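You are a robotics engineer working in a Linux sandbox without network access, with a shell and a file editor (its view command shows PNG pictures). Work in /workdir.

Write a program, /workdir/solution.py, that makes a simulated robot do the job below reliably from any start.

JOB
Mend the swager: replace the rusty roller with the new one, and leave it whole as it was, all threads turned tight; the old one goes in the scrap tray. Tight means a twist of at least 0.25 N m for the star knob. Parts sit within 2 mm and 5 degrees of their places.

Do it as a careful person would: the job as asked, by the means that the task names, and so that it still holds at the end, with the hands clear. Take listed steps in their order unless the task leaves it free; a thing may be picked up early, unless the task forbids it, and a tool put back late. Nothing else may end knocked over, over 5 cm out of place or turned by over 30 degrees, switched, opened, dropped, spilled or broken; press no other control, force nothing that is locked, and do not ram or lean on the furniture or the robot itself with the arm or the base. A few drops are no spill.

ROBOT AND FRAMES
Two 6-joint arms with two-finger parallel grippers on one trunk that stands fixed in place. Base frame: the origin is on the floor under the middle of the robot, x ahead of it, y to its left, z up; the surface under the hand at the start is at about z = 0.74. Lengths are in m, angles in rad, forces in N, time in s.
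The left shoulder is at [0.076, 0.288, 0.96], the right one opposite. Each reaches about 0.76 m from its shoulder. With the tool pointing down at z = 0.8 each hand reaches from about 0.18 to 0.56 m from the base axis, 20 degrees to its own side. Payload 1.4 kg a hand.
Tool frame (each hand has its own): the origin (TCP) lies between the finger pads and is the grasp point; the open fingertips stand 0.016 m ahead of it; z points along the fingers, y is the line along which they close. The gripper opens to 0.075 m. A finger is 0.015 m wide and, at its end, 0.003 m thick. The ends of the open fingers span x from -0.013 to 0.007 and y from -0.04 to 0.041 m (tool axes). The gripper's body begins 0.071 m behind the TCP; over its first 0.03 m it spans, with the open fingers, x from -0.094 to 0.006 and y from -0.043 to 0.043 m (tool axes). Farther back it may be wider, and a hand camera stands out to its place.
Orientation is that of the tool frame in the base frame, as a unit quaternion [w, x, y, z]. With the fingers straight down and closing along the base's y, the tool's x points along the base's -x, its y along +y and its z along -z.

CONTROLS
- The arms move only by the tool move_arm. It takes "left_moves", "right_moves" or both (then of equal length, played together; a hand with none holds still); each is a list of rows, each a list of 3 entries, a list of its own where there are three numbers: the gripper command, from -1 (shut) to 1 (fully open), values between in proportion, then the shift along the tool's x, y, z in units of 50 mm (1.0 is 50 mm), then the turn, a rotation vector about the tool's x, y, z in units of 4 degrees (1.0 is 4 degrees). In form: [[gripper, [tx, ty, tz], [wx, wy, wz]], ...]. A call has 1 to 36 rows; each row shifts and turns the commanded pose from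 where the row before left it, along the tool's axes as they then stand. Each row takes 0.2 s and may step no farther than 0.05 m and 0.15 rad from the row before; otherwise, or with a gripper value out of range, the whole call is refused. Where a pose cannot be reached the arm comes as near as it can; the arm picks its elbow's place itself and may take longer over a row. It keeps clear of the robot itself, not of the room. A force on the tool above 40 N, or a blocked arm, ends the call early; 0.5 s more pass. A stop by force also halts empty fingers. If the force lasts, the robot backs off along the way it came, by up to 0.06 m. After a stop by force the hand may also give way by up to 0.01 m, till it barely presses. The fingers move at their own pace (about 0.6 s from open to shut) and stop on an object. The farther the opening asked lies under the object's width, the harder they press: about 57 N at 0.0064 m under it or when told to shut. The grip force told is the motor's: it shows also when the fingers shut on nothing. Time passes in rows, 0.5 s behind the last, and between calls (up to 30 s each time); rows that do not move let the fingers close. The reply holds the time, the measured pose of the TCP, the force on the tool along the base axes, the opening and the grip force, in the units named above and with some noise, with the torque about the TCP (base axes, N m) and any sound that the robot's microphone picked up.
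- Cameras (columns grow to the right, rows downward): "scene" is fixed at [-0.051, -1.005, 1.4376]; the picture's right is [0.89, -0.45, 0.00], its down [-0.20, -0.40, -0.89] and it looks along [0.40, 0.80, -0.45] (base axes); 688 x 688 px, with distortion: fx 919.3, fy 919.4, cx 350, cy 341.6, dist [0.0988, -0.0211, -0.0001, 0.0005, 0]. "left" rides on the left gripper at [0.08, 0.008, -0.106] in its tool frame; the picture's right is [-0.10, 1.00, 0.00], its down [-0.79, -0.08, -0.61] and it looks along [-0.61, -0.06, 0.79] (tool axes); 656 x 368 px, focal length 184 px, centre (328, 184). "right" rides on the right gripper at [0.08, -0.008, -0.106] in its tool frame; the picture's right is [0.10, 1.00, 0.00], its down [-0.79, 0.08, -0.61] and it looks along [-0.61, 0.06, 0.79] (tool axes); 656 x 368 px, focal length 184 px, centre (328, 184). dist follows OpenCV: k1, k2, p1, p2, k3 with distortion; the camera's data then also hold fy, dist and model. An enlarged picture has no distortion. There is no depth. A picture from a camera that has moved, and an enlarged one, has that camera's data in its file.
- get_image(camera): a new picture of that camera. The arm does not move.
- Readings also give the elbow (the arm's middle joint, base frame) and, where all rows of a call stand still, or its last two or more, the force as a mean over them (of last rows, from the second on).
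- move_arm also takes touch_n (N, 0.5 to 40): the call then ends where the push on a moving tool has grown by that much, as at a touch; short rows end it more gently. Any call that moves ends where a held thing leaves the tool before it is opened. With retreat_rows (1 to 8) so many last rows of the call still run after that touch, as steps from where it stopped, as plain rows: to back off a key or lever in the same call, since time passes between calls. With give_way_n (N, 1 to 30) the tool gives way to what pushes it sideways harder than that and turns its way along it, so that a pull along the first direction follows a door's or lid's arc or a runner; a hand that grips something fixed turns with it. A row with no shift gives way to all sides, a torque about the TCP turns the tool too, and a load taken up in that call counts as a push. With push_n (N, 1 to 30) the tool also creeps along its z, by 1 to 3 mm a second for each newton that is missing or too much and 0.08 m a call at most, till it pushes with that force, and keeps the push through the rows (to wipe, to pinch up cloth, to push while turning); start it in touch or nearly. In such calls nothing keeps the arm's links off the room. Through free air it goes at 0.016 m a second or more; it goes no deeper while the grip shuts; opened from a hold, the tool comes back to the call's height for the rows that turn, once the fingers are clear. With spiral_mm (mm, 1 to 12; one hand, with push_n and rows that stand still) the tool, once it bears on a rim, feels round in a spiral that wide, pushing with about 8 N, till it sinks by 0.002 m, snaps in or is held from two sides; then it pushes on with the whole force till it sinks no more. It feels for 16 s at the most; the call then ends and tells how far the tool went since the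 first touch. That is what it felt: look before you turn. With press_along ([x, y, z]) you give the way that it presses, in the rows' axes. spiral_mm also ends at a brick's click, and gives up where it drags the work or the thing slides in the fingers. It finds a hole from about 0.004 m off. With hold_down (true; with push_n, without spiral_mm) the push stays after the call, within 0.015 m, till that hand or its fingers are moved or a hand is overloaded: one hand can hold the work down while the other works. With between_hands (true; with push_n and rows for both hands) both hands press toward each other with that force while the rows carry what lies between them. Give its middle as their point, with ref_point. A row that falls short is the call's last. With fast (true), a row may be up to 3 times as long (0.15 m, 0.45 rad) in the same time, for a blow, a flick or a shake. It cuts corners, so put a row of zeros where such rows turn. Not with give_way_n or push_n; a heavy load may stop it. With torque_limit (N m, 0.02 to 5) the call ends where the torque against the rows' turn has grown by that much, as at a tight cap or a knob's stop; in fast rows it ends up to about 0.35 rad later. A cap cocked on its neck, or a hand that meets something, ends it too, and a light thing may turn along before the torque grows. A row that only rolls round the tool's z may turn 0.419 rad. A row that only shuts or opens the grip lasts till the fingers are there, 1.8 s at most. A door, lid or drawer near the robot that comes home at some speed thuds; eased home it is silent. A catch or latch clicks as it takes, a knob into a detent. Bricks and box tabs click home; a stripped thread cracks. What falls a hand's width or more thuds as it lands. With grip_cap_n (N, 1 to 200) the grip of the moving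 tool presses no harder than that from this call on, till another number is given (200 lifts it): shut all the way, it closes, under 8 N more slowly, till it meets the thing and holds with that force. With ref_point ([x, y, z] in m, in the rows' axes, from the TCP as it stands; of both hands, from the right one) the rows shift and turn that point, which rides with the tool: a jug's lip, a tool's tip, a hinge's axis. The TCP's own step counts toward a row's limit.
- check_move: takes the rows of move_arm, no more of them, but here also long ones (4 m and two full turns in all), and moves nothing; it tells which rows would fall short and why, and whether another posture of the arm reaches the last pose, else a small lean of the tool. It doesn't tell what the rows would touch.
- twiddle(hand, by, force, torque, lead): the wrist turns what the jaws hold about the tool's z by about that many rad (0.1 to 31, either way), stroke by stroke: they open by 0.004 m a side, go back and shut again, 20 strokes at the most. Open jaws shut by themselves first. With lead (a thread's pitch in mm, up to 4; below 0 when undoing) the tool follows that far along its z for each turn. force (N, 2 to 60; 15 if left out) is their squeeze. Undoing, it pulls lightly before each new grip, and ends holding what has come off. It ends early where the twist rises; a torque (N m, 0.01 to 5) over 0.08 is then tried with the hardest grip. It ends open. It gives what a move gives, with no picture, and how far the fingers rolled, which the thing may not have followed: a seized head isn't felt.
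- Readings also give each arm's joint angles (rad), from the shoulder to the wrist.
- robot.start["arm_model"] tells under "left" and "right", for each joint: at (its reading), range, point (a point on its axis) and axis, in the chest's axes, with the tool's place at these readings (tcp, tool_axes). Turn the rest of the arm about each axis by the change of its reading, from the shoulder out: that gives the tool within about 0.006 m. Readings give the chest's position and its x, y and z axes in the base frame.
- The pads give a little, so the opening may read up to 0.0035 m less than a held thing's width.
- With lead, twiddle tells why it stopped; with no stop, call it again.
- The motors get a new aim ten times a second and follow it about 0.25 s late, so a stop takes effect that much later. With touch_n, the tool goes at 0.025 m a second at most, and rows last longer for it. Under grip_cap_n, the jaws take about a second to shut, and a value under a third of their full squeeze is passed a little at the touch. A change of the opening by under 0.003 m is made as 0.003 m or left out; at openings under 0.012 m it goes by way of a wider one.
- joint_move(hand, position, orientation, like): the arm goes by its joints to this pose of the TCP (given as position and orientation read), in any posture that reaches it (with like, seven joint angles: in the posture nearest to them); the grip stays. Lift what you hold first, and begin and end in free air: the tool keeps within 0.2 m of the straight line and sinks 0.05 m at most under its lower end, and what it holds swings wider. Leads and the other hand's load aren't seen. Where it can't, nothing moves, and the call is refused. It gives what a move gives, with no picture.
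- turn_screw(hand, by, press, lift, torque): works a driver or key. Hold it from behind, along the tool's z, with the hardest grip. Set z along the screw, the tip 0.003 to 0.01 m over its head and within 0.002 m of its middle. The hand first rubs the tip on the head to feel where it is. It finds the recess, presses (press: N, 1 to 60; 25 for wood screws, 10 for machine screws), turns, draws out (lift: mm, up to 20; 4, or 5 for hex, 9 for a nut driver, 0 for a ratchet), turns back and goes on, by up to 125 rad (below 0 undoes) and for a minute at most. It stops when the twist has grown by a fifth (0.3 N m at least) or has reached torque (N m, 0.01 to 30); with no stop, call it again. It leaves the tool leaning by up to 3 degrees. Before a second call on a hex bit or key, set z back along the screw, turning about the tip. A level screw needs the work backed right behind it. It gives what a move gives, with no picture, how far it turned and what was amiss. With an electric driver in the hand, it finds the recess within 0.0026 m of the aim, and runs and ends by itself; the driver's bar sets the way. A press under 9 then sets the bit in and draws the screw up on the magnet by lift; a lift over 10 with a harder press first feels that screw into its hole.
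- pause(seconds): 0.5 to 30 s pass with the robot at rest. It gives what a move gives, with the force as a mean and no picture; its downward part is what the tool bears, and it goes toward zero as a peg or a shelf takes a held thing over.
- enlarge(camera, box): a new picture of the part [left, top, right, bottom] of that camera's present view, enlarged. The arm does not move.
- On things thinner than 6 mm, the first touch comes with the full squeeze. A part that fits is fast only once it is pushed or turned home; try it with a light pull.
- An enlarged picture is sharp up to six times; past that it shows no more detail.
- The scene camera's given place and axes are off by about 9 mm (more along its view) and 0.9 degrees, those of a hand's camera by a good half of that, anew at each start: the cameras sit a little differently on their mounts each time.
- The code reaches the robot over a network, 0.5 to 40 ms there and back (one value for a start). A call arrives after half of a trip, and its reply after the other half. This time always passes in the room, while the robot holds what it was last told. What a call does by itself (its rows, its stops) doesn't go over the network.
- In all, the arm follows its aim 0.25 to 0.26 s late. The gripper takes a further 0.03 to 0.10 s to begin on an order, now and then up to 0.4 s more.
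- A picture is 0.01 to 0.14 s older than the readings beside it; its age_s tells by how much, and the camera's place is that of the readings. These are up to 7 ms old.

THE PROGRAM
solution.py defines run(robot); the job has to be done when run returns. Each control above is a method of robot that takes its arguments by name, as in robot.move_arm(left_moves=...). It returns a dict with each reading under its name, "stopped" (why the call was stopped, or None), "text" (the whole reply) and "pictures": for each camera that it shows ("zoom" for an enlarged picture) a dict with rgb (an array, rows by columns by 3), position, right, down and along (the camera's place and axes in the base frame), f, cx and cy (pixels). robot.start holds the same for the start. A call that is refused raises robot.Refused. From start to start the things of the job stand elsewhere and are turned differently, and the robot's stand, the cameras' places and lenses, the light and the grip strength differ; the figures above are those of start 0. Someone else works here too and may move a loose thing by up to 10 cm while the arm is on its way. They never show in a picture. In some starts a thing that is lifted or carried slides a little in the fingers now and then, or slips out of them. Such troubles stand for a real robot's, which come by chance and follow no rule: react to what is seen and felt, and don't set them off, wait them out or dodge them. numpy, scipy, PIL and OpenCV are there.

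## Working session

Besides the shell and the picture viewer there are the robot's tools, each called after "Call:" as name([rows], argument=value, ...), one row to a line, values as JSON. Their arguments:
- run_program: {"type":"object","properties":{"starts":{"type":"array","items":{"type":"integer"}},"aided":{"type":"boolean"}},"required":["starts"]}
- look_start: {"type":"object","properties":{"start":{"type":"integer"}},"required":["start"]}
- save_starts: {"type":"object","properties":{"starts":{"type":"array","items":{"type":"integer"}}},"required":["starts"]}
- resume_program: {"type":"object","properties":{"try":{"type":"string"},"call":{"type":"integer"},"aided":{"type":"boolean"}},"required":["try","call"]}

Start 0 reads:
clock: 0.0
left_position: [0.2469, 0.1148, 1.0306]
left_orientation: [-0.002, 0.002, 1.0, -0.003]
left_ft_force: [0.0, 0.0, -0.2]
left_ft_torque: [0.01, 0.01, 0.0]
left_width: 0.0752
left_grasp_force: 0.0
left_joint angles: [0.674, 0.106, 0.0, 1.511, 1.522, 1.564, 0.67]
left_elbow: [0.0979, 0.2699, 1.2231]
right_position: [0.2553, -0.0982, 1.0292]
right_orientation: [0.001, -0.001, 1.0, -0.004]
right_ft_force: [0.0, 0.7, -0.4]
right_ft_torque: [0.01, 0.01, -0.05]
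right_width: 0.0752
right_grasp_force: 0.0
right_joint angles: [0.705, 0.18, 0.0, 1.433, 1.534, 1.578, 0.703]
right_elbow: [0.1108, -0.256, 1.2201]
chest position: [-0.0002, 0.0, 0.9599]
chest axes: [[1.0, -0.0002, 0.0], [0.0002, 1.0, 0.0], [0.0, 0.0, 1.0]]
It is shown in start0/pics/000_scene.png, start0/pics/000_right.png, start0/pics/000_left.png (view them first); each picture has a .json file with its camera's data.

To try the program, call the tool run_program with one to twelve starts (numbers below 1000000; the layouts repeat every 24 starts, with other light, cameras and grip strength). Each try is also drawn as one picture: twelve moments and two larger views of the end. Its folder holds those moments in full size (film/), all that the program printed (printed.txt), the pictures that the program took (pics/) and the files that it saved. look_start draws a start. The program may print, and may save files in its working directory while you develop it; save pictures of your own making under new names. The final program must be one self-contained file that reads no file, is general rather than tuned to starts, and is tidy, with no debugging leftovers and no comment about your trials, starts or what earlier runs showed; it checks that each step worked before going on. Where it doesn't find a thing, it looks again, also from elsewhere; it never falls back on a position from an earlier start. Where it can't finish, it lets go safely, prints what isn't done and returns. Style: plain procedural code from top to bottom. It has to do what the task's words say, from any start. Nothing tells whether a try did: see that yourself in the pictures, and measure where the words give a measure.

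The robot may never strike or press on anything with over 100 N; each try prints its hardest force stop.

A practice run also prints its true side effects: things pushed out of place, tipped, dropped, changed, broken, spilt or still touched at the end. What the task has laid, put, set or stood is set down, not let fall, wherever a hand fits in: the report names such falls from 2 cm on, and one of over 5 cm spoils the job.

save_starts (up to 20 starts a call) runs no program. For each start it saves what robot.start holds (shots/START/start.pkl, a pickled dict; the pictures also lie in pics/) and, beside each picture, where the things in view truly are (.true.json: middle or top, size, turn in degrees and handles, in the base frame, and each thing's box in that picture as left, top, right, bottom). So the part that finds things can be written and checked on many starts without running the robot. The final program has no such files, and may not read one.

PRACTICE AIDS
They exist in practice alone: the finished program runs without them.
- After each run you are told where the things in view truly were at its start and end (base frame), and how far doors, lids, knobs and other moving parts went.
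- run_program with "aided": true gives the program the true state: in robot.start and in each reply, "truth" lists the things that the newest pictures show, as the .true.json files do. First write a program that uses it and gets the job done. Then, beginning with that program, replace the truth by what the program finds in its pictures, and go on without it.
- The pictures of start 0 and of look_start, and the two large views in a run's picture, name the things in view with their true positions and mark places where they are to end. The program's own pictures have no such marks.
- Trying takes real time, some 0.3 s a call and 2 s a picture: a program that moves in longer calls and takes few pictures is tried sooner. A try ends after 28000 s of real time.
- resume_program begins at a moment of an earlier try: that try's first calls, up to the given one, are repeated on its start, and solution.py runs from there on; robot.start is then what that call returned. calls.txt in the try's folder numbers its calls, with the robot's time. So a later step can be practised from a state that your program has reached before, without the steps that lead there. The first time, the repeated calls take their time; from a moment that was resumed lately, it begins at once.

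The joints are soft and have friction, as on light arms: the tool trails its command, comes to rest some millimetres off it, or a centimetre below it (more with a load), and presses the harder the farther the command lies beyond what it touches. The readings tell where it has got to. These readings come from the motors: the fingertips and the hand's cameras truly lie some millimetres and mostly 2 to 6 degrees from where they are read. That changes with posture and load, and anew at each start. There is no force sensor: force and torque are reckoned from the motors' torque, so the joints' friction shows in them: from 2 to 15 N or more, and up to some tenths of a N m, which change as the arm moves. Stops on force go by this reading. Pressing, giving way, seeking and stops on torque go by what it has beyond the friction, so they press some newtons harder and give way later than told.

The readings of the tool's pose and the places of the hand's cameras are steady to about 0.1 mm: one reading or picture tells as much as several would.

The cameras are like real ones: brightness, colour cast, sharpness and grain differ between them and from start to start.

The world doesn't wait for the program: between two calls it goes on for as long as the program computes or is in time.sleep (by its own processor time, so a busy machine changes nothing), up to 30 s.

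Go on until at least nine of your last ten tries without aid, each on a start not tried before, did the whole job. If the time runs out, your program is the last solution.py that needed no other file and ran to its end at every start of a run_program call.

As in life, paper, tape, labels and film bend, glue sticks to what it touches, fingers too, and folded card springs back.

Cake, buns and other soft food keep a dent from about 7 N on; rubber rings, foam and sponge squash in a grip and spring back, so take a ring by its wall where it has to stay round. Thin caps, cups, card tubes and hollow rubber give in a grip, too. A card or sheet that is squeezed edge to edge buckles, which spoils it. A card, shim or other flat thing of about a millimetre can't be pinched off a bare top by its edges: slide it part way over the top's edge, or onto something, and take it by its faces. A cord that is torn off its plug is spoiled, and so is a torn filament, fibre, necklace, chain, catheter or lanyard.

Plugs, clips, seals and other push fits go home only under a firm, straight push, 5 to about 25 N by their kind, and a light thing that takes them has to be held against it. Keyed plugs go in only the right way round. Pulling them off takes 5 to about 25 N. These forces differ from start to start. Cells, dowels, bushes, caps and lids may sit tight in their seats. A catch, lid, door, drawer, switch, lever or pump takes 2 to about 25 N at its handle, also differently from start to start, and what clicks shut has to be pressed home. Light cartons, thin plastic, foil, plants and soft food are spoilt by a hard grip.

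```bash
cd /workdir; ls -laR . | head -50; cat start0/pics/*.json; nproc; free -g; python -V
```

```text
.:
total 16
drwxr-xr-x  4 agent agent 4096 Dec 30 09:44 .
drwxr-xr-x 22 root  root  4096 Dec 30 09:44 ..
drwxr-xr-x  2 agent agent 4096 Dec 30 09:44 pics
drwxr-xr-x  3 agent agent 4096 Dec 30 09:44 start0

./pics:
total 8
drwxr-xr-x 2 agent agent 4096 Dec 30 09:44 .
drwxr-xr-x 4 agent agent 4096 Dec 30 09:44 ..

./start0:
total 12
drwxr-xr-x 3 agent agent 4096 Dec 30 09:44 .
drwxr-xr-x 4 agent agent 4096 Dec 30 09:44 ..
drwxr-xr-x 2 agent agent 4096 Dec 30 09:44 pics

./start0/pics:
total 1348
drwxr-xr-x 2 agent agent   4096 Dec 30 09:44 .
drwxr-xr-x 3 agent agent   4096 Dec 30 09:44 ..
-rw-r--r-- 1 agent agent    200 Jan  1  1970 000_left.json
-rw-r--r-- 1 agent agent 304152 Jan  1  1970 000_left.png
-rw-r--r-- 1 agent agent    197 Jan  1  1970 000_right.json
-rw-r--r-- 1 agent agent 340532 Jan  1  1970 000_right.png
-rw-r--r-- 1 agent agent    277 Jan  1  1970 000_scene.json
-rw-r--r-- 1 agent agent 707340 Jan  1  1970 000_scene.png
{"position": [0.1673, 0.1238, 1.1373], "right": [0.1009, 0.9949, -0.0054], "down": [0.7877, -0.0766, 0.6112], "along": [0.6076, -0.0659, -0.7914], "f": 184.2, "cx": 328.0, "cy": 184.0, "age_s": 0.026}{"position": [0.1748, -0.1049, 1.135], "right": [-0.0992, 0.995, -0.008], "down": [0.7853, 0.0832, 0.6135], "along": [0.6111, 0.0546, -0.7897], "f": 184.2, "cx": 328.0, "cy": 184.0, "age_s": 0.013}{"position": [-0.051, -1.005, 1.4376], "right": [0.8934, -0.4493, 0.0], "down": [-0.2021, -0.4018, -0.8931], "along": [0.4013, 0.7979, -0.4498], "f": 919.3, "cx": 350.0, "cy": 341.6, "fy": 919.4, "dist": [0.0988, -0.0211, -0.0001, 0.0005, 0], "model": "radial", "age_s": 0.027}2
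               total        used        free      shared  buff/cache   available
Mem:               3           0           3           0           0           3
Swap:              0           0           0
Python 3.13.15
```

View /workdir/start0/pics/000_scene.png

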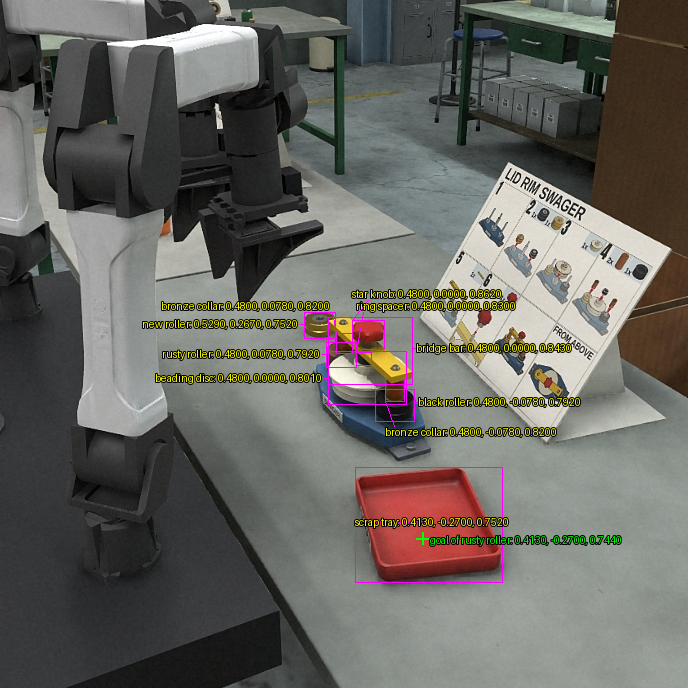

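View /workdir/start0/pics/000_right.png

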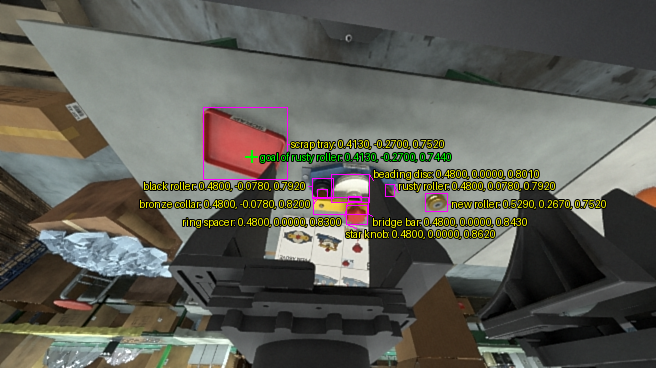

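View /workdir/start0/pics/000_left.png

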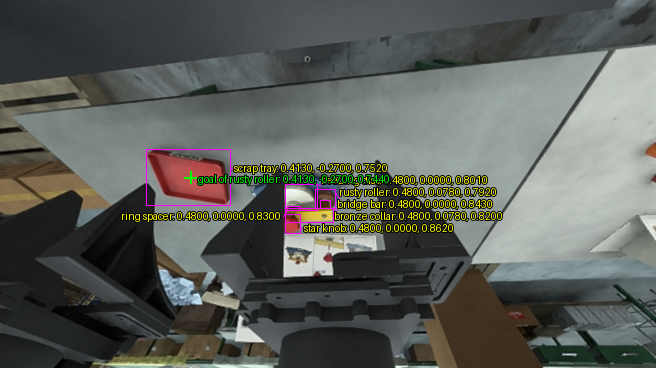

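Call:
save_starts(starts=[0,1,2,3,4,5,6,7,8,9,10,11,12,13,14,15,16,17,18,19])

```text
shots/0: start.pkl, pics/000_scene.true.json, pics/000_right.true.json, pics/000_left.true.json
shots/1: start.pkl, pics/000_scene.true.json, pics/000_right.true.json, pics/000_left.true.json
shots/2: start.pkl, pics/000_scene.true.json, pics/000_right.true.json, pics/000_left.true.json
shots/3: start.pkl, pics/000_scene.true.json, pics/000_right.true.json, pics/000_left.true.json
shots/4: start.pkl, pics/000_scene.true.json, pics/000_right.true.json, pics/000_left.true.json
shots/5: start.pkl, pics/000_scene.true.json, pics/000_right.true.json, pics/000_left.true.json
shots/6: start.pkl, pics/000_scene.true.json, pics/000_right.true.json, pics/000_left.true.json
shots/7: start.pkl, pics/000_scene.true.json, pics/000_right.true.json, pics/000_left.true.json
shots/8: start.pkl, pics/000_scene.true.json, pics/000_right.true.json, pics/000_left.true.json
shots/9: start.pkl, pics/000_scene.true.json, pics/000_right.true.json, pics/000_left.true.json
shots/10: start.pkl, pics/000_scene.true.json, pics/000_right.true.json, pics/000_left.true.json
shots/11: start.pkl, pics/000_scene.true.json, pics/000_right.true.json, pics/000_left.true.json
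shots/12: start.pkl, pics/000_scene.true.json, pics/000_right.true.json, pics/000_left.true.json
shots/13: start.pkl, pics/000_scene.true.json, pics/000_right.true.json, pics/000_left.true.json
shots/14: start.pkl, pics/000_scene.true.json, pics/000_right.true.json, pics/000_left.true.json
shots/15: start.pkl, pics/000_scene.true.json, pics/000_right.true.json, pics/000_left.true.json
shots/16: start.pkl, pics/000_scene.true.json, pics/000_right.true.json, pics/000_left.true.json
shots/17: start.pkl, pics/000_scene.true.json, pics/000_right.true.json, pics/000_left.true.json
shots/18: start.pkl, pics/000_scene.true.json, pics/000_right.true.json, pics/000_left.true.json
shots/19: start.pkl, pics/000_scene.true.json, pics/000_right.true.json, pics/000_left.true.json
```

Call:
save_starts(starts=[20,21,22,23])

```text
shots/20: start.pkl, pics/000_scene.true.json, pics/000_right.true.json, pics/000_left.true.json
shots/21: start.pkl, pics/000_scene.true.json, pics/000_right.true.json, pics/000_left.true.json
shots/22: start.pkl, pics/000_scene.true.json, pics/000_right.true.json, pics/000_left.true.json
shots/23: start.pkl, pics/000_scene.true.json, pics/000_right.true.json, pics/000_left.true.json
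```

```bash
cd /workdir; ls -R shots/0; cat shots/0/pics/000_scene.true.json; python -c "
import pickle
s=pickle.load(open('shots/0/start.pkl','rb'))
for k,v in s.items():
    if k=='pictures':
        for c,p in v.items():
            print(c,{a:(b if a!='rgb' else b.shape) for a,b in p.items()})
    else: print(k,repr(v))
"
```

```text
shots/0:
pics
start.pkl

shots/0/pics:
000_left.json
000_left.png
000_left.true.json
000_right.json
000_right.png
000_right.true.json
000_scene.json
000_scene.png
000_scene.true.json
{"time_s": 0.0, "things": [{"name": "new roller", "centre": [0.529, 0.267, 0.752], "size": [0.052, 0.052, 0.024], "yaw": 114.0, "tilt": 0, "foot_top_z": [0.74, 0.764], "box": [304, 312, 335, 338]}, {"name": "black roller", "centre": [0.48, -0.078, 0.792], "size": [0.052, 0.052, 0.024], "yaw": -90.0, "tilt": 0, "foot_top_z": [0.78, 0.804], "box": [375, 389, 414, 421]}, {"name": "beading disc", "centre": [0.48, 0.0, 0.801], "size": [0.112, 0.112, 0.043], "yaw": -90.0, "tilt": 0, "foot_top_z": [0.78, 0.823], "box": [328, 351, 406, 404]}, {"name": "ring spacer", "centre": [0.48, 0.0, 0.83], "size": [0.032, 0.032, 0.014], "yaw": -90.0, "tilt": 0, "foot_top_z": [0.823, 0.837], "box": [356, 352, 371, 365]}, {"name": "bronze collar", "centre": [0.48, 0.078, 0.82], "size": [0.024, 0.024, 0.033], "yaw": -90.0, "tilt": 0, "foot_top_z": [0.804, 0.837], "box": [336, 333, 352, 353]}, {"name": "bronze collar", "centre": [0.48, -0.078, 0.82], "size": [0.024, 0.024, 0.033], "yaw": -90.0, "tilt": 0, "foot_top_z": [0.804, 0.837], "box": [385, 379, 404, 401]}, {"name": "bridge bar", "centre": [0.48, 0.0, 0.843], "size": [0.192, 0.032, 0.01], "yaw": -90.0, "tilt": 0, "foot_top_z": [0.838, 0.848], "box": [328, 317, 412, 384]}, {"name": "star knob", "centre": [0.48, 0.0, 0.862],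 "size": [0.042, 0.048, 0.028], "yaw": -90.0, "tilt": 0, "foot_top_z": [0.848, 0.876], "box": [352, 320, 384, 349]}, {"name": "rusty roller", "centre": [0.48, 0.078, 0.792], "size": [0.052, 0.052, 0.024], "yaw": -90.0, "tilt": 0, "foot_top_z": [0.78, 0.804], "box": [326, 342, 356, 367]}, {"name": "scrap tray", "top": [0.413, -0.27, 0.744], "size": [0.154, 0.124], "yaw": -108.0}, {"name": "scrap tray", "centre": [0.413, -0.27, 0.752], "size": [0.17, 0.14, 0.025], "yaw": -108.0, "tilt": 0, "foot_top_z": [0.74, 0.765], "box": [355, 467, 502, 582]}]}stopped None
text 'clock: 0.0\nleft_position: [0.2469, 0.1148, 1.0306]\nleft_orientation: [-0.002, 0.002, 1.0, -0.003]\nleft_ft_force: [0.0, 0.0, -0.2]\nleft_ft_torque: [0.01, 0.01, 0.0]\nleft_width: 0.0752\nleft_grasp_force: 0.0\nleft_joint angles: [0.674, 0.106, 0.0, 1.511, 1.522, 1.564, 0.67]\nleft_elbow: [0.0979, 0.2699, 1.2231]\nright_position: [0.2553, -0.0982, 1.0292]\nright_orientation: [0.001, -0.001, 1.0, -0.004]\nright_ft_force: [0.0, 0.7, -0.4]\nright_ft_torque: [0.01, 0.01, -0.05]\nright_width: 0.0752\nright_grasp_force: 0.0\nright_joint angles: [0.705, 0.18, 0.0, 1.433, 1.534, 1.578, 0.703]\nright_elbow: [0.1108, -0.256, 1.2201]\nchest position: [-0.0002, 0.0, 0.9599]\nchest axes: [[1.0, -0.0002, 0.0], [0.0002, 1.0, 0.0], [0.0, 0.0, 1.0]]'
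clock 0.0
left_position [0.2469, 0.1148, 1.0306]
left_orientation [-0.002, 0.002, 1.0, -0.003]
left_ft_force [0.0, 0.0, -0.2]
left_ft_torque [0.01, 0.01, 0.0]
left_width 0.0752
left_grasp_force 0.0
left_joint angles [0.674, 0.106, 0.0, 1.511, 1.522, 1.564, 0.67]
left_elbow [0.0979, 0.2699, 1.2231]
right_position [0.2553, -0.0982, 1.0292]
right_orientation [0.001, -0.001, 1.0, -0.004]
right_ft_force [0.0, 0.7, -0.4]
right_ft_torque [0.01, 0.01, -0.05]
right_width 0.0752
right_grasp_force 0.0
right_joint angles [0.705, 0.18, 0.0, 1.433, 1.534, 1.578, 0.703]
right_elbow [0.1108, -0.256, 1.2201]
chest position [-0.0002, 0.0, 0.9599]
chest axes [[1.0, -0.0002, 0.0], [0.0002, 1.0, 0.0], [0.0, 0.0, 1.0]]
scene {'position': array([-0.051 , -1.005 ,  1.4376]), 'right': array([ 0.8934, -0.4493,  0.    ]), 'down': array([-0.2021, -0.4018, -0.8931]), 'along': array([ 0.4013,  0.7979, -0.4498]), 'f': 919.3, 'cx': 350.0, 'cy': 341.6, 'fy': 919.4, 'dist': array([ 0.0988, -0.0211, -0.0001,  0.0005,  0.    ]), 'model': 'radial', 'age_s': 0.027, 'rgb': (688, 688, 3)}
right {'position': array([ 0.1748, -0.1049,  1.135 ]), 'right': array([-0.0992,  0.995 , -0.008 ]), 'down': array([0.7853, 0.0832, 0.6135]), 'along': array([ 0.6111,  0.0546, -0.7897]), 'f': 184.2, 'cx': 328.0, 'cy': 184.0, 'age_s': 0.013, 'rgb': (368, 656, 3)}
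left {'position': array([0.1673, 0.1238, 1.1373]), 'right': array([ 0.1009,  0.9949, -0.0054]), 'down': array([ 0.7877, -0.0766,  0.6112]), 'along': array([ 0.6076, -0.0659, -0.7914]), 'f': 184.2, 'cx': 328.0, 'cy': 184.0, 'age_s': 0.026, 'rgb': (368, 656, 3)}
arm_model {'left': {'at': [0.67282, 0.10664, 0.00017, 1.51093, 1.5221, 1.56382, 0.66951], 'range': [[-2.58309, 3.01942], [-1.53589, 2.05949], [0.0, 0.0], [0.03491, 3.05433], [-1.53589, 1.53589], [0.03491, 3.10669], [-2.05949, 2.05949]], 'point': [[0.06, 0.3, -0.0409], [0.0756, 0.2875, 0.0], [0.0756, 0.2875, 0.0], [0.0976, 0.27, 0.2625], [0.2912, 0.1157, 0.311], [0.3222, 0.0911, 0.237], [0.2912, 0.1154, 0.2017]], 'axis': [[0.0, 0.0, -1.0], [0.6232, 0.7821, 0.0], [0.0, 0.0, 0.0], [0.6232, 0.7821, 0.0], [0.6232, 0.7821, 0.0], [0.7821, -0.6232, 0.0018], [0.0029, 0.0066, 1.0]], 'slides': [False, False, False, False, False, False, False], 'tcp': [0.2468, 0.1147, 0.0708], 'tool_axes': [[-1.0, 0.0033, 0.0029], [0.0033, 1.0, -0.0066], [-0.0029, -0.0066, -1.0]]}, 'right': {'at': [0.70546, 0.17959, 0.0, 1.43204, 1.53484, 1.57865, 0.70337], 'range': [[-2.58309, 3.01942], [-1.53589, 2.05949], [0.0, 0.0], [0.03491, 3.05433], [-1.53589, 1.53589], [0.03491, 3.10669], [-2.05949, 2.05949]], 'point': [[0.06, -0.3, -0.0409], [0.0752, -0.287, 0.0], [0.0752, -0.287, 0.0], [0.1111, -0.2564, 0.2598], [0.2994, -0.0961, 0.3097], [0.3292, -0.0708, 0.2355], [0.2991, -0.0967, 0.2004]], 'axis': [[0.0, 0.0, 1.0], [-0.6484, 0.7613, 0.0], [0.0, 0.0, 0.0], [-0.6484, 0.7613, 0.0], [-0.6484, 0.7613, 0.0], [-0.7613, -0.6483, 0.005], [0.0012, -0.0092, -1.0]], 'slides': [False, False, False, False, False, False, False], 'tcp': [0.2553, -0.098, 0.0693], 'tool_axes': [[-1.0, -0.0021, -0.0012], [-0.0021, 1.0, -0.0092], [0.0012, -0.0092, -1.0]]}}
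```

```bash
cd /workdir; python -c "
import json
for s in range(24):
    t=json.load(open(f'shots/{s}/pics/000_scene.true.json'))
    print('---',s)
    for th in t['things']:
        if 'centre' in th: print('  ',th['name'],th['centre'],th['size'],th['yaw'],th['tilt'])
"
python -c "
from PIL import Image
for g in range(4):
    W=Image.new('RGB',(688*3,688*2))
    for i in range(6):
        s=g*6+i
        W.paste(Image.open(f'shots/{s}/pics/000_scene.png'),((i%3)*688,(i//3)*688))
    W.save(f'/tmp/m{g}.png')
"
```

```text
--- 0
   new roller [0.529, 0.267, 0.752] [0.052, 0.052, 0.024] 114.0 0
   black roller [0.48, -0.078, 0.792] [0.052, 0.052, 0.024] -90.0 0
   beading disc [0.48, 0.0, 0.801] [0.112, 0.112, 0.043] -90.0 0
   ring spacer [0.48, 0.0, 0.83] [0.032, 0.032, 0.014] -90.0 0
   bronze collar [0.48, 0.078, 0.82] [0.024, 0.024, 0.033] -90.0 0
   bronze collar [0.48, -0.078, 0.82] [0.024, 0.024, 0.033] -90.0 0
   bridge bar [0.48, 0.0, 0.843] [0.192, 0.032, 0.01] -90.0 0
   star knob [0.48, 0.0, 0.862] [0.042, 0.048, 0.028] -90.0 0
   rusty roller [0.48, 0.078, 0.792] [0.052, 0.052, 0.024] -90.0 0
   scrap tray [0.413, -0.27, 0.752] [0.17, 0.14, 0.025] -108.0 0
--- 1
   new roller [0.413, 0.264, 0.752] [0.052, 0.052, 0.024] -156.0 0
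   black roller [0.43, -0.028, 0.792] [0.052, 0.052, 0.024] -90.0 0
   beading disc [0.43, 0.05, 0.801] [0.112, 0.112, 0.043] -90.0 0
   ring spacer [0.43, 0.05, 0.83] [0.032, 0.032, 0.014] -90.0 0
   bronze collar [0.43, 0.128, 0.82] [0.024, 0.024, 0.033] -90.0 0
   bronze collar [0.43, -0.028, 0.82] [0.024, 0.024, 0.033] -90.0 0
   bridge bar [0.43, 0.05, 0.843] [0.192, 0.032, 0.01] -90.0 0
   star knob [0.43, 0.05, 0.862] [0.042, 0.048, 0.028] -90.0 0
   rusty roller [0.43, 0.128, 0.792] [0.052, 0.052, 0.024] -90.0 0
   scrap tray [0.327, -0.234, 0.752] [0.17, 0.14, 0.025] -62.0 0
   leaflet [0.689, -0.078, 0.873] [0.42, 0.193, 0.265] -82.0 0
--- 2
   new roller [0.596, 0.275, 0.752] [0.052, 0.052, 0.024] 59.0 0
   black roller [0.48, 0.022, 0.792] [0.052, 0.052, 0.024] -90.0 0
   beading disc [0.48, 0.1, 0.801] [0.112, 0.112, 0.043] -90.0 0
   ring spacer [0.48, 0.1, 0.83] [0.032, 0.032, 0.014] -90.0 0
   bronze collar [0.48, 0.178, 0.82] [0.024, 0.024, 0.033] -90.0 0
   bronze collar [0.48, 0.022, 0.82] [0.024, 0.024, 0.033] -90.0 0
   bridge bar [0.48, 0.1, 0.843] [0.192, 0.032, 0.01] -90.0 0
   star knob [0.48, 0.1, 0.862] [0.042, 0.048, 0.028] -90.0 0
   rusty roller [0.48, 0.178, 0.792] [0.052, 0.052, 0.024] -90.0 0
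   scrap tray [0.489, -0.194, 0.752] [0.17, 0.14, 0.025] -127.0 0
--- 3
   new roller [0.553, 0.166, 0.752] [0.052, 0.052, 0.024] 125.0 0
   black roller [0.43, -0.078, 0.792] [0.052, 0.052, 0.024] -90.0 0
   beading disc [0.43, 0.0, 0.801] [0.112, 0.112, 0.043] -90.0 0
   ring spacer [0.43, 0.0, 0.83] [0.032, 0.032, 0.014] -90.0 0
   bronze collar [0.43, 0.078, 0.82] [0.024, 0.024, 0.033] -90.0 0
   bronze collar [0.43, -0.078, 0.82] [0.024, 0.024, 0.033] -90.0 0
   bridge bar [0.43, 0.0, 0.843] [0.192, 0.032, 0.01] -90.0 0
   star knob [0.43, 0.0, 0.862] [0.042, 0.048, 0.028] -90.0 0
   rusty roller [0.43, 0.078, 0.792] [0.052, 0.052, 0.024] -90.0 0
   scrap tray [0.466, -0.301, 0.752] [0.17, 0.14, 0.025] -68.0 0
   leaflet [0.732, -0.033, 0.873] [0.42, 0.193, 0.265] -88.0 0
--- 4
   new roller [0.355, 0.197, 0.752] [0.052, 0.052, 0.024] 14.0 0
   black roller [0.43, -0.128, 0.792] [0.052, 0.052, 0.024] -90.0 0
   beading disc [0.43, -0.05, 0.801] [0.112, 0.112, 0.043] -90.0 0
   ring spacer [0.43, -0.05, 0.83] [0.032, 0.032, 0.014] -90.0 0
   bronze collar [0.43, 0.028, 0.82] [0.024, 0.024, 0.033] -90.0 0
   bronze collar [0.43, -0.128, 0.82] [0.024, 0.024, 0.033] -90.0 0
   bridge bar [0.43, -0.05, 0.843] [0.192, 0.032, 0.01] -90.0 0
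   star knob [0.43, -0.05, 0.862] [0.042, 0.048, 0.028] -90.0 0
   rusty roller [0.43, 0.028, 0.792] [0.052, 0.052, 0.024] -90.0 0
--- 5
   new roller [0.552, 0.168, 0.752] [0.052, 0.052, 0.024] -11.0 0
   black roller [0.48, -0.078, 0.792] [0.052, 0.052, 0.024] -90.0 0
   beading disc [0.48, 0.0, 0.801] [0.112, 0.112, 0.043] -90.0 0
   ring spacer [0.48, 0.0, 0.83] [0.032, 0.032, 0.014] -90.0 0
   bronze collar [0.48, 0.078, 0.82] [0.024, 0.024, 0.033] -90.0 0
   bronze collar [0.48, -0.078, 0.82] [0.024, 0.024, 0.033] -90.0 0
   bridge bar [0.48, 0.0, 0.843] [0.192, 0.032, 0.01] -90.0 0
   star knob [0.48, 0.0, 0.862] [0.042, 0.048, 0.028] -90.0 0
   rusty roller [0.48, 0.078, 0.792] [0.052, 0.052, 0.024] -90.0 0
   scrap tray [0.368, -0.271, 0.752] [0.17, 0.14, 0.025] -102.0 0
--- 6
   new roller [0.318, 0.051, 0.752] [0.052, 0.052, 0.024] -21.0 0
   black roller [0.48, -0.078, 0.792] [0.052, 0.052, 0.024] -90.0 0
   beading disc [0.48, 0.0, 0.801] [0.112, 0.112, 0.043] -90.0 0
   ring spacer [0.48, 0.0, 0.83] [0.032, 0.032, 0.014] -90.0 0
   bronze collar [0.48, 0.078, 0.82] [0.024, 0.024, 0.033] -90.0 0
   bronze collar [0.48, -0.078, 0.82] [0.024, 0.024, 0.033] -90.0 0
   bridge bar [0.48, 0.0, 0.843] [0.192, 0.032, 0.01] -90.0 0
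   star knob [0.48, 0.0, 0.862] [0.042, 0.048, 0.028] -90.0 0
   rusty roller [0.48, 0.078, 0.792] [0.052, 0.052, 0.024] -90.0 0
   scrap tray [0.475, -0.271, 0.752] [0.17, 0.14, 0.025] -112.0 0
--- 7
   new roller [0.307, 0.227, 0.752] [0.052, 0.052, 0.024] -42.0 0
   black roller [0.48, 0.022, 0.792] [0.052, 0.052, 0.024] -90.0 0
   beading disc [0.48, 0.1, 0.801] [0.112, 0.112, 0.043] -90.0 0
   ring spacer [0.48, 0.1, 0.83] [0.032, 0.032, 0.014] -90.0 0
   bronze collar [0.48, 0.178, 0.82] [0.024, 0.024, 0.033] -90.0 0
   bronze collar [0.48, 0.022, 0.82] [0.024, 0.024, 0.033] -90.0 0
   bridge bar [0.48, 0.1, 0.843] [0.192, 0.032, 0.01] -90.0 0
   star knob [0.48, 0.1, 0.862] [0.042, 0.048, 0.028] -90.0 0
   rusty roller [0.48, 0.178, 0.792] [0.052, 0.052, 0.024] -90.0 0
   scrap tray [0.417, -0.174, 0.752] [0.17, 0.14, 0.025] -98.0 0
--- 8
   new roller [0.541, -0.062, 0.752] [0.052, 0.052, 0.024] 46.0 0
   black roller [0.43, -0.178, 0.792] [0.052, 0.052, 0.024] -90.0 0
   beading disc [0.43, -0.1, 0.801] [0.112, 0.112, 0.043] -90.0 0
   ring spacer [0.43, -0.1, 0.83] [0.032, 0.032, 0.014] -90.0 0
   bronze collar [0.43, -0.022, 0.82] [0.024, 0.024, 0.033] -90.0 0
   bronze collar [0.43, -0.178, 0.82] [0.024, 0.024, 0.033] -90.0 0
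   bridge bar [0.43, -0.1, 0.843] [0.192, 0.032, 0.01] -90.0 0
   star knob [0.43, -0.1, 0.862] [0.042, 0.048, 0.028] -90.0 0
   rusty roller [0.43, -0.022, 0.792] [0.052, 0.052, 0.024] -90.0 0
   scrap tray [0.419, -0.374, 0.752] [0.17, 0.14, 0.025] -124.0 0
--- 9
   new roller [0.518, 0.06, 0.752] [0.052, 0.052, 0.024] 59.0 0
   black roller [0.43, -0.078, 0.792] [0.052, 0.052, 0.024] -90.0 0
   beading disc [0.43, 0.0, 0.801] [0.112, 0.112, 0.043] -90.0 0
   ring spacer [0.43, 0.0, 0.83] [0.032, 0.032, 0.014] -90.0 0
   bronze collar [0.43, 0.078, 0.82] [0.024, 0.024, 0.033] -90.0 0
   bronze collar [0.43, -0.078, 0.82] [0.024, 0.024, 0.033] -90.0 0
   bridge bar [0.43, 0.0, 0.843] [0.192, 0.032, 0.01] -90.0 0
   star knob [0.43, 0.0, 0.862] [0.042, 0.048, 0.028] -90.0 0
   rusty roller [0.43, 0.078, 0.792] [0.052, 0.052, 0.024] -90.0 0
   scrap tray [0.459, -0.26, 0.752] [0.17, 0.14, 0.025] -106.0 0
--- 10
   new roller [0.33, 0.251, 0.752] [0.052, 0.052, 0.024] 144.0 0
   black roller [0.43, -0.078, 0.792] [0.052, 0.052, 0.024] -90.0 0
   beading disc [0.43, 0.0, 0.801] [0.112, 0.112, 0.043] -90.0 0
   ring spacer [0.43, 0.0, 0.83] [0.032, 0.032, 0.014] -90.0 0
   bronze collar [0.43, 0.078, 0.82] [0.024, 0.024, 0.033] -90.0 0
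   bronze collar [0.43, -0.078, 0.82] [0.024, 0.024, 0.033] -90.0 0
   bridge bar [0.43, 0.0, 0.843] [0.192, 0.032, 0.01] -90.0 0
   star knob [0.43, 0.0, 0.862] [0.042, 0.048, 0.028] -90.0 0
   rusty roller [0.43, 0.078, 0.792] [0.052, 0.052, 0.024] -90.0 0
   scrap tray [0.384, -0.303, 0.752] [0.17, 0.14, 0.025] -108.0 0
   leaflet [0.67, -0.006, 0.873] [0.42, 0.193, 0.265] -101.0 0
--- 11
   new roller [0.552, -0.046, 0.752] [0.052, 0.052, 0.024] 59.0 0
   black roller [0.43, -0.078, 0.792] [0.052, 0.052, 0.024] -90.0 0
   beading disc [0.43, 0.0, 0.801] [0.112, 0.112, 0.043] -90.0 0
   ring spacer [0.43, 0.0, 0.83] [0.032, 0.032, 0.014] -90.0 0
   bronze collar [0.43, 0.078, 0.82] [0.024, 0.024, 0.033] -90.0 0
   bronze collar [0.43, -0.078, 0.82] [0.024, 0.024, 0.033] -90.0 0
   bridge bar [0.43, 0.0, 0.843] [0.192, 0.032, 0.01] -90.0 0
   star knob [0.43, 0.0, 0.862] [0.042, 0.048, 0.028] -90.0 0
   rusty roller [0.43, 0.078, 0.792] [0.052, 0.052, 0.024] -90.0 0
   scrap tray [0.468, -0.307, 0.752] [0.17, 0.14, 0.025] -108.0 0
--- 12
   new roller [0.595, 0.082, 0.752] [0.052, 0.052, 0.024] 153.0 0
   black roller [0.48, 0.022, 0.792] [0.052, 0.052, 0.024] -90.0 0
   beading disc [0.48, 0.1, 0.801] [0.112, 0.112, 0.043] -90.0 0
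   ring spacer [0.48, 0.1, 0.83] [0.032, 0.032, 0.014] -90.0 0
   bronze collar [0.48, 0.178, 0.82] [0.024, 0.024, 0.033] -90.0 0
   bronze collar [0.48, 0.022, 0.82] [0.024, 0.024, 0.033] -90.0 0
   bridge bar [0.48, 0.1, 0.843] [0.192, 0.032, 0.01] -90.0 0
   star knob [0.48, 0.1, 0.862] [0.042, 0.048, 0.028] -90.0 0
   rusty roller [0.48, 0.178, 0.792] [0.052, 0.052, 0.024] -90.0 0
   scrap tray [0.404, -0.16, 0.752] [0.17, 0.14, 0.025] -81.0 0
--- 13
   new roller [0.358, 0.288, 0.752] [0.052, 0.052, 0.024] 37.0 0
   black roller [0.43, -0.128, 0.792] [0.052, 0.052, 0.024] -90.0 0
   beading disc [0.43, -0.05, 0.801] [0.112, 0.112, 0.043] -90.0 0
   ring spacer [0.43, -0.05, 0.83] [0.032, 0.032, 0.014] -90.0 0
   bronze collar [0.43, 0.028, 0.82] [0.024, 0.024, 0.033] -90.0 0
   bronze collar [0.43, -0.128, 0.82] [0.024, 0.024, 0.033] -90.0 0
   bridge bar [0.43, -0.05, 0.843] [0.192, 0.032, 0.01] -90.0 0
   star knob [0.43, -0.05, 0.862] [0.042, 0.048, 0.028] -90.0 0
   rusty roller [0.43, 0.028, 0.792] [0.052, 0.052, 0.024] -90.0 0
   scrap tray [0.313, -0.241, 0.752] [0.17, 0.14, 0.025] -121.0 0
--- 14
   new roller [0.327, 0.105, 0.752] [0.052, 0.052, 0.024] 123.0 0
   black roller [0.43, -0.178, 0.792] [0.052, 0.052, 0.024] -90.0 0
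   beading disc [0.43, -0.1, 0.801] [0.112, 0.112, 0.043] -90.0 0
   ring spacer [0.43, -0.1, 0.83] [0.032, 0.032, 0.014] -90.0 0
   bronze collar [0.43, -0.022, 0.82] [0.024, 0.024, 0.033] -90.0 0
   bronze collar [0.43, -0.178, 0.82] [0.024, 0.024, 0.033] -90.0 0
   bridge bar [0.43, -0.1, 0.843] [0.192, 0.032, 0.01] -90.0 0
   star knob [0.43, -0.1, 0.862] [0.042, 0.048, 0.028] -90.0 0
   rusty roller [0.43, -0.022, 0.792] [0.052, 0.052, 0.024] -90.0 0
   scrap tray [0.503, -0.379, 0.752] [0.17, 0.14, 0.025] -78.0 0
--- 15
   new roller [0.508, 0.257, 0.752] [0.052, 0.052, 0.024] -100.0 0
   black roller [0.48, -0.028, 0.792] [0.052, 0.052, 0.024] -90.0 0
   beading disc [0.48, 0.05, 0.801] [0.112, 0.112, 0.043] -90.0 0
   ring spacer [0.48, 0.05, 0.83] [0.032, 0.032, 0.014] -90.0 0
   bronze collar [0.48, 0.128, 0.82] [0.024, 0.024, 0.033] -90.0 0
   bronze collar [0.48, -0.028, 0.82] [0.024, 0.024, 0.033] -90.0 0
   bridge bar [0.48, 0.05, 0.843] [0.192, 0.032, 0.01] -90.0 0
   star knob [0.48, 0.05, 0.862] [0.042, 0.048, 0.028] -90.0 0
   rusty roller [0.48, 0.128, 0.792] [0.052, 0.052, 0.024] -90.0 0
   scrap tray [0.352, -0.142, 0.752] [0.17, 0.14, 0.025] -60.0 0
   leaflet [0.748, -0.077, 0.873] [0.42, 0.193, 0.265] -77.0 0
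--- 16
   new roller [0.605, 0.223, 0.752] [0.052, 0.052, 0.024] 51.0 0
   black roller [0.48, 0.022, 0.792] [0.052, 0.052, 0.024] -90.0 0
   beading disc [0.48, 0.1, 0.801] [0.112, 0.112, 0.043] -90.0 0
   ring spacer [0.48, 0.1, 0.83] [0.032, 0.032, 0.014] -90.0 0
   bronze collar [0.48, 0.178, 0.82] [0.024, 0.024, 0.033] -90.0 0
   bronze collar [0.48, 0.022, 0.82] [0.024, 0.024, 0.033] -90.0 0
   bridge bar [0.48, 0.1, 0.843] [0.192, 0.032, 0.01] -90.0 0
   star knob [0.48, 0.1, 0.862] [0.042, 0.048, 0.028] -90.0 0
   rusty roller [0.48, 0.178, 0.792] [0.052, 0.052, 0.024] -90.0 0
   scrap tray [0.372, -0.201, 0.752] [0.17, 0.14, 0.025] -78.0 0
--- 17
   new roller [0.51, 0.162, 0.752] [0.052, 0.052, 0.024] 77.0 0
   black roller [0.48, -0.128, 0.792] [0.052, 0.052, 0.024] -90.0 0
   beading disc [0.48, -0.05, 0.801] [0.112, 0.112, 0.043] -90.0 0
   ring spacer [0.48, -0.05, 0.83] [0.032, 0.032, 0.014] -90.0 0
   bronze collar [0.48, 0.028, 0.82] [0.024, 0.024, 0.033] -90.0 0
   bronze collar [0.48, -0.128, 0.82] [0.024, 0.024, 0.033] -90.0 0
   bridge bar [0.48, -0.05, 0.843] [0.192, 0.032, 0.01] -90.0 0
   star knob [0.48, -0.05, 0.862] [0.042, 0.048, 0.028] -90.0 0
   rusty roller [0.48, 0.028, 0.792] [0.052, 0.052, 0.024] -90.0 0
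   scrap tray [0.372, -0.254, 0.752] [0.17, 0.14, 0.025] -53.0 0
--- 18
   new roller [0.448, 0.172, 0.752] [0.052, 0.052, 0.024] 76.0 0
   black roller [0.43, -0.178, 0.792] [0.052, 0.052, 0.024] -90.0 0
   beading disc [0.43, -0.1, 0.801] [0.112, 0.112, 0.043] -90.0 0
   ring spacer [0.43, -0.1, 0.83] [0.032, 0.032, 0.014] -90.0 0
   bronze collar [0.43, -0.022, 0.82] [0.024, 0.024, 0.033] -90.0 0
   bronze collar [0.43, -0.178, 0.82] [0.024, 0.024, 0.033] -90.0 0
   bridge bar [0.43, -0.1, 0.843] [0.192, 0.032, 0.01] -90.0 0
   star knob [0.43, -0.1, 0.862] [0.042, 0.048, 0.028] -90.0 0
   rusty roller [0.43, -0.022, 0.792] [0.052, 0.052, 0.024] -90.0 0
   scrap tray [0.342, -0.317, 0.752] [0.17, 0.14, 0.025] -54.0 0
   leaflet [0.642, -0.022, 0.873] [0.42, 0.193, 0.265] -96.0 0
--- 19
   new roller [0.284, 0.216, 0.752] [0.052, 0.052, 0.024] 89.0 0
   black roller [0.43, 0.022, 0.792] [0.052, 0.052, 0.024] -90.0 0
   beading disc [0.43, 0.1, 0.801] [0.112, 0.112, 0.043] -90.0 0
   ring spacer [0.43, 0.1, 0.83] [0.032, 0.032, 0.014] -90.0 0
   bronze collar [0.43, 0.178, 0.82] [0.024, 0.024, 0.033] -90.0 0
   bronze collar [0.43, 0.022, 0.82] [0.024, 0.024, 0.033] -90.0 0
   bridge bar [0.43, 0.1, 0.843] [0.192, 0.032, 0.01] -90.0 0
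   star knob [0.43, 0.1, 0.862] [0.042, 0.048, 0.028] -90.0 0
   rusty roller [0.43, 0.178, 0.792] [0.052, 0.052, 0.024] -90.0 0
   scrap tray [0.48, -0.135, 0.752] [0.17, 0.14, 0.025] -63.0 0
--- 20
   new roller [0.516, 0.222, 0.752] [0.052, 0.052, 0.024] -158.0 0
   black roller [0.48, -0.078, 0.792] [0.052, 0.052, 0.024] -90.0 0
   beading disc [0.48, 0.0, 0.801] [0.112, 0.112, 0.043] -90.0 0
   ring spacer [0.48, 0.0, 0.83] [0.032, 0.032, 0.014] -90.0 0
   bronze collar [0.48, 0.078, 0.82] [0.024, 0.024, 0.033] -90.0 0
   bronze collar [0.48, -0.078, 0.82] [0.024, 0.024, 0.033] -90.0 0
   bridge bar [0.48, 0.0, 0.843] [0.192, 0.032, 0.01] -90.0 0
   star knob [0.48, 0.0, 0.862] [0.042, 0.048, 0.028] -90.0 0
   rusty roller [0.48, 0.078, 0.792] [0.052, 0.052, 0.024] -90.0 0
   scrap tray [0.386, -0.219, 0.752] [0.17, 0.14, 0.025] -67.0 0
--- 21
   new roller [0.299, 0.228, 0.752] [0.052, 0.052, 0.024] 40.0 0
   black roller [0.43, -0.028, 0.792] [0.052, 0.052, 0.024] -90.0 0
   beading disc [0.43, 0.05, 0.801] [0.112, 0.112, 0.043] -90.0 0
   ring spacer [0.43, 0.05, 0.83] [0.032, 0.032, 0.014] -90.0 0
   bronze collar [0.43, 0.128, 0.82] [0.024, 0.024, 0.033] -90.0 0
   bronze collar [0.43, -0.028, 0.82] [0.024, 0.024, 0.033] -90.0 0
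   bridge bar [0.43, 0.05, 0.843] [0.192, 0.032, 0.01] -90.0 0
   star knob [0.43, 0.05, 0.862] [0.042, 0.048, 0.028] -90.0 0
   rusty roller [0.43, 0.128, 0.792] [0.052, 0.052, 0.024] -90.0 0
   scrap tray [0.375, -0.251, 0.752] [0.17, 0.14, 0.025] -92.0 0
   leaflet [0.692, 0.002, 0.873] [0.42, 0.193, 0.265] -73.0 0
--- 22
   new roller [0.345, 0.203, 0.752] [0.052, 0.052, 0.024] -154.0 0
   black roller [0.48, -0.178, 0.792] [0.052, 0.052, 0.024] -90.0 0
   beading disc [0.48, -0.1, 0.801] [0.112, 0.112, 0.043] -90.0 0
   ring spacer [0.48, -0.1, 0.83] [0.032, 0.032, 0.014] -90.0 0
   bronze collar [0.48, -0.022, 0.82] [0.024, 0.024, 0.033] -90.0 0
   bronze collar [0.48, -0.178, 0.82] [0.024, 0.024, 0.033] -90.0 0
   bridge bar [0.48, -0.1, 0.843] [0.192, 0.032, 0.01] -90.0 0
   star knob [0.48, -0.1, 0.862] [0.042, 0.048, 0.028] -90.0 0
   rusty roller [0.48, -0.022, 0.792] [0.052, 0.052, 0.024] -90.0 0
   scrap tray [0.487, -0.419, 0.752] [0.17, 0.14, 0.025] -66.0 0
--- 23
   new roller [0.386, -0.032, 0.752] [0.052, 0.052, 0.024] -86.0 0
   black roller [0.48, -0.078, 0.792] [0.052, 0.052, 0.024] -90.0 0
   beading disc [0.48, 0.0, 0.801] [0.112, 0.112, 0.043] -90.0 0
   ring spacer [0.48, 0.0, 0.83] [0.032, 0.032, 0.014] -90.0 0
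   bronze collar [0.48, 0.078, 0.82] [0.024, 0.024, 0.033] -90.0 0
   bronze collar [0.48, -0.078, 0.82] [0.024, 0.024, 0.033] -90.0 0
   bridge bar [0.48, 0.0, 0.843] [0.192, 0.032, 0.01] -90.0 0
   star knob [0.48, 0.0, 0.862] [0.042, 0.048, 0.028] -90.0 0
   rusty roller [0.48, 0.078, 0.792] [0.052, 0.052, 0.024] -90.0 0
   scrap tray [0.432, -0.242, 0.752] [0.17, 0.14, 0.025] -106.0 0
```

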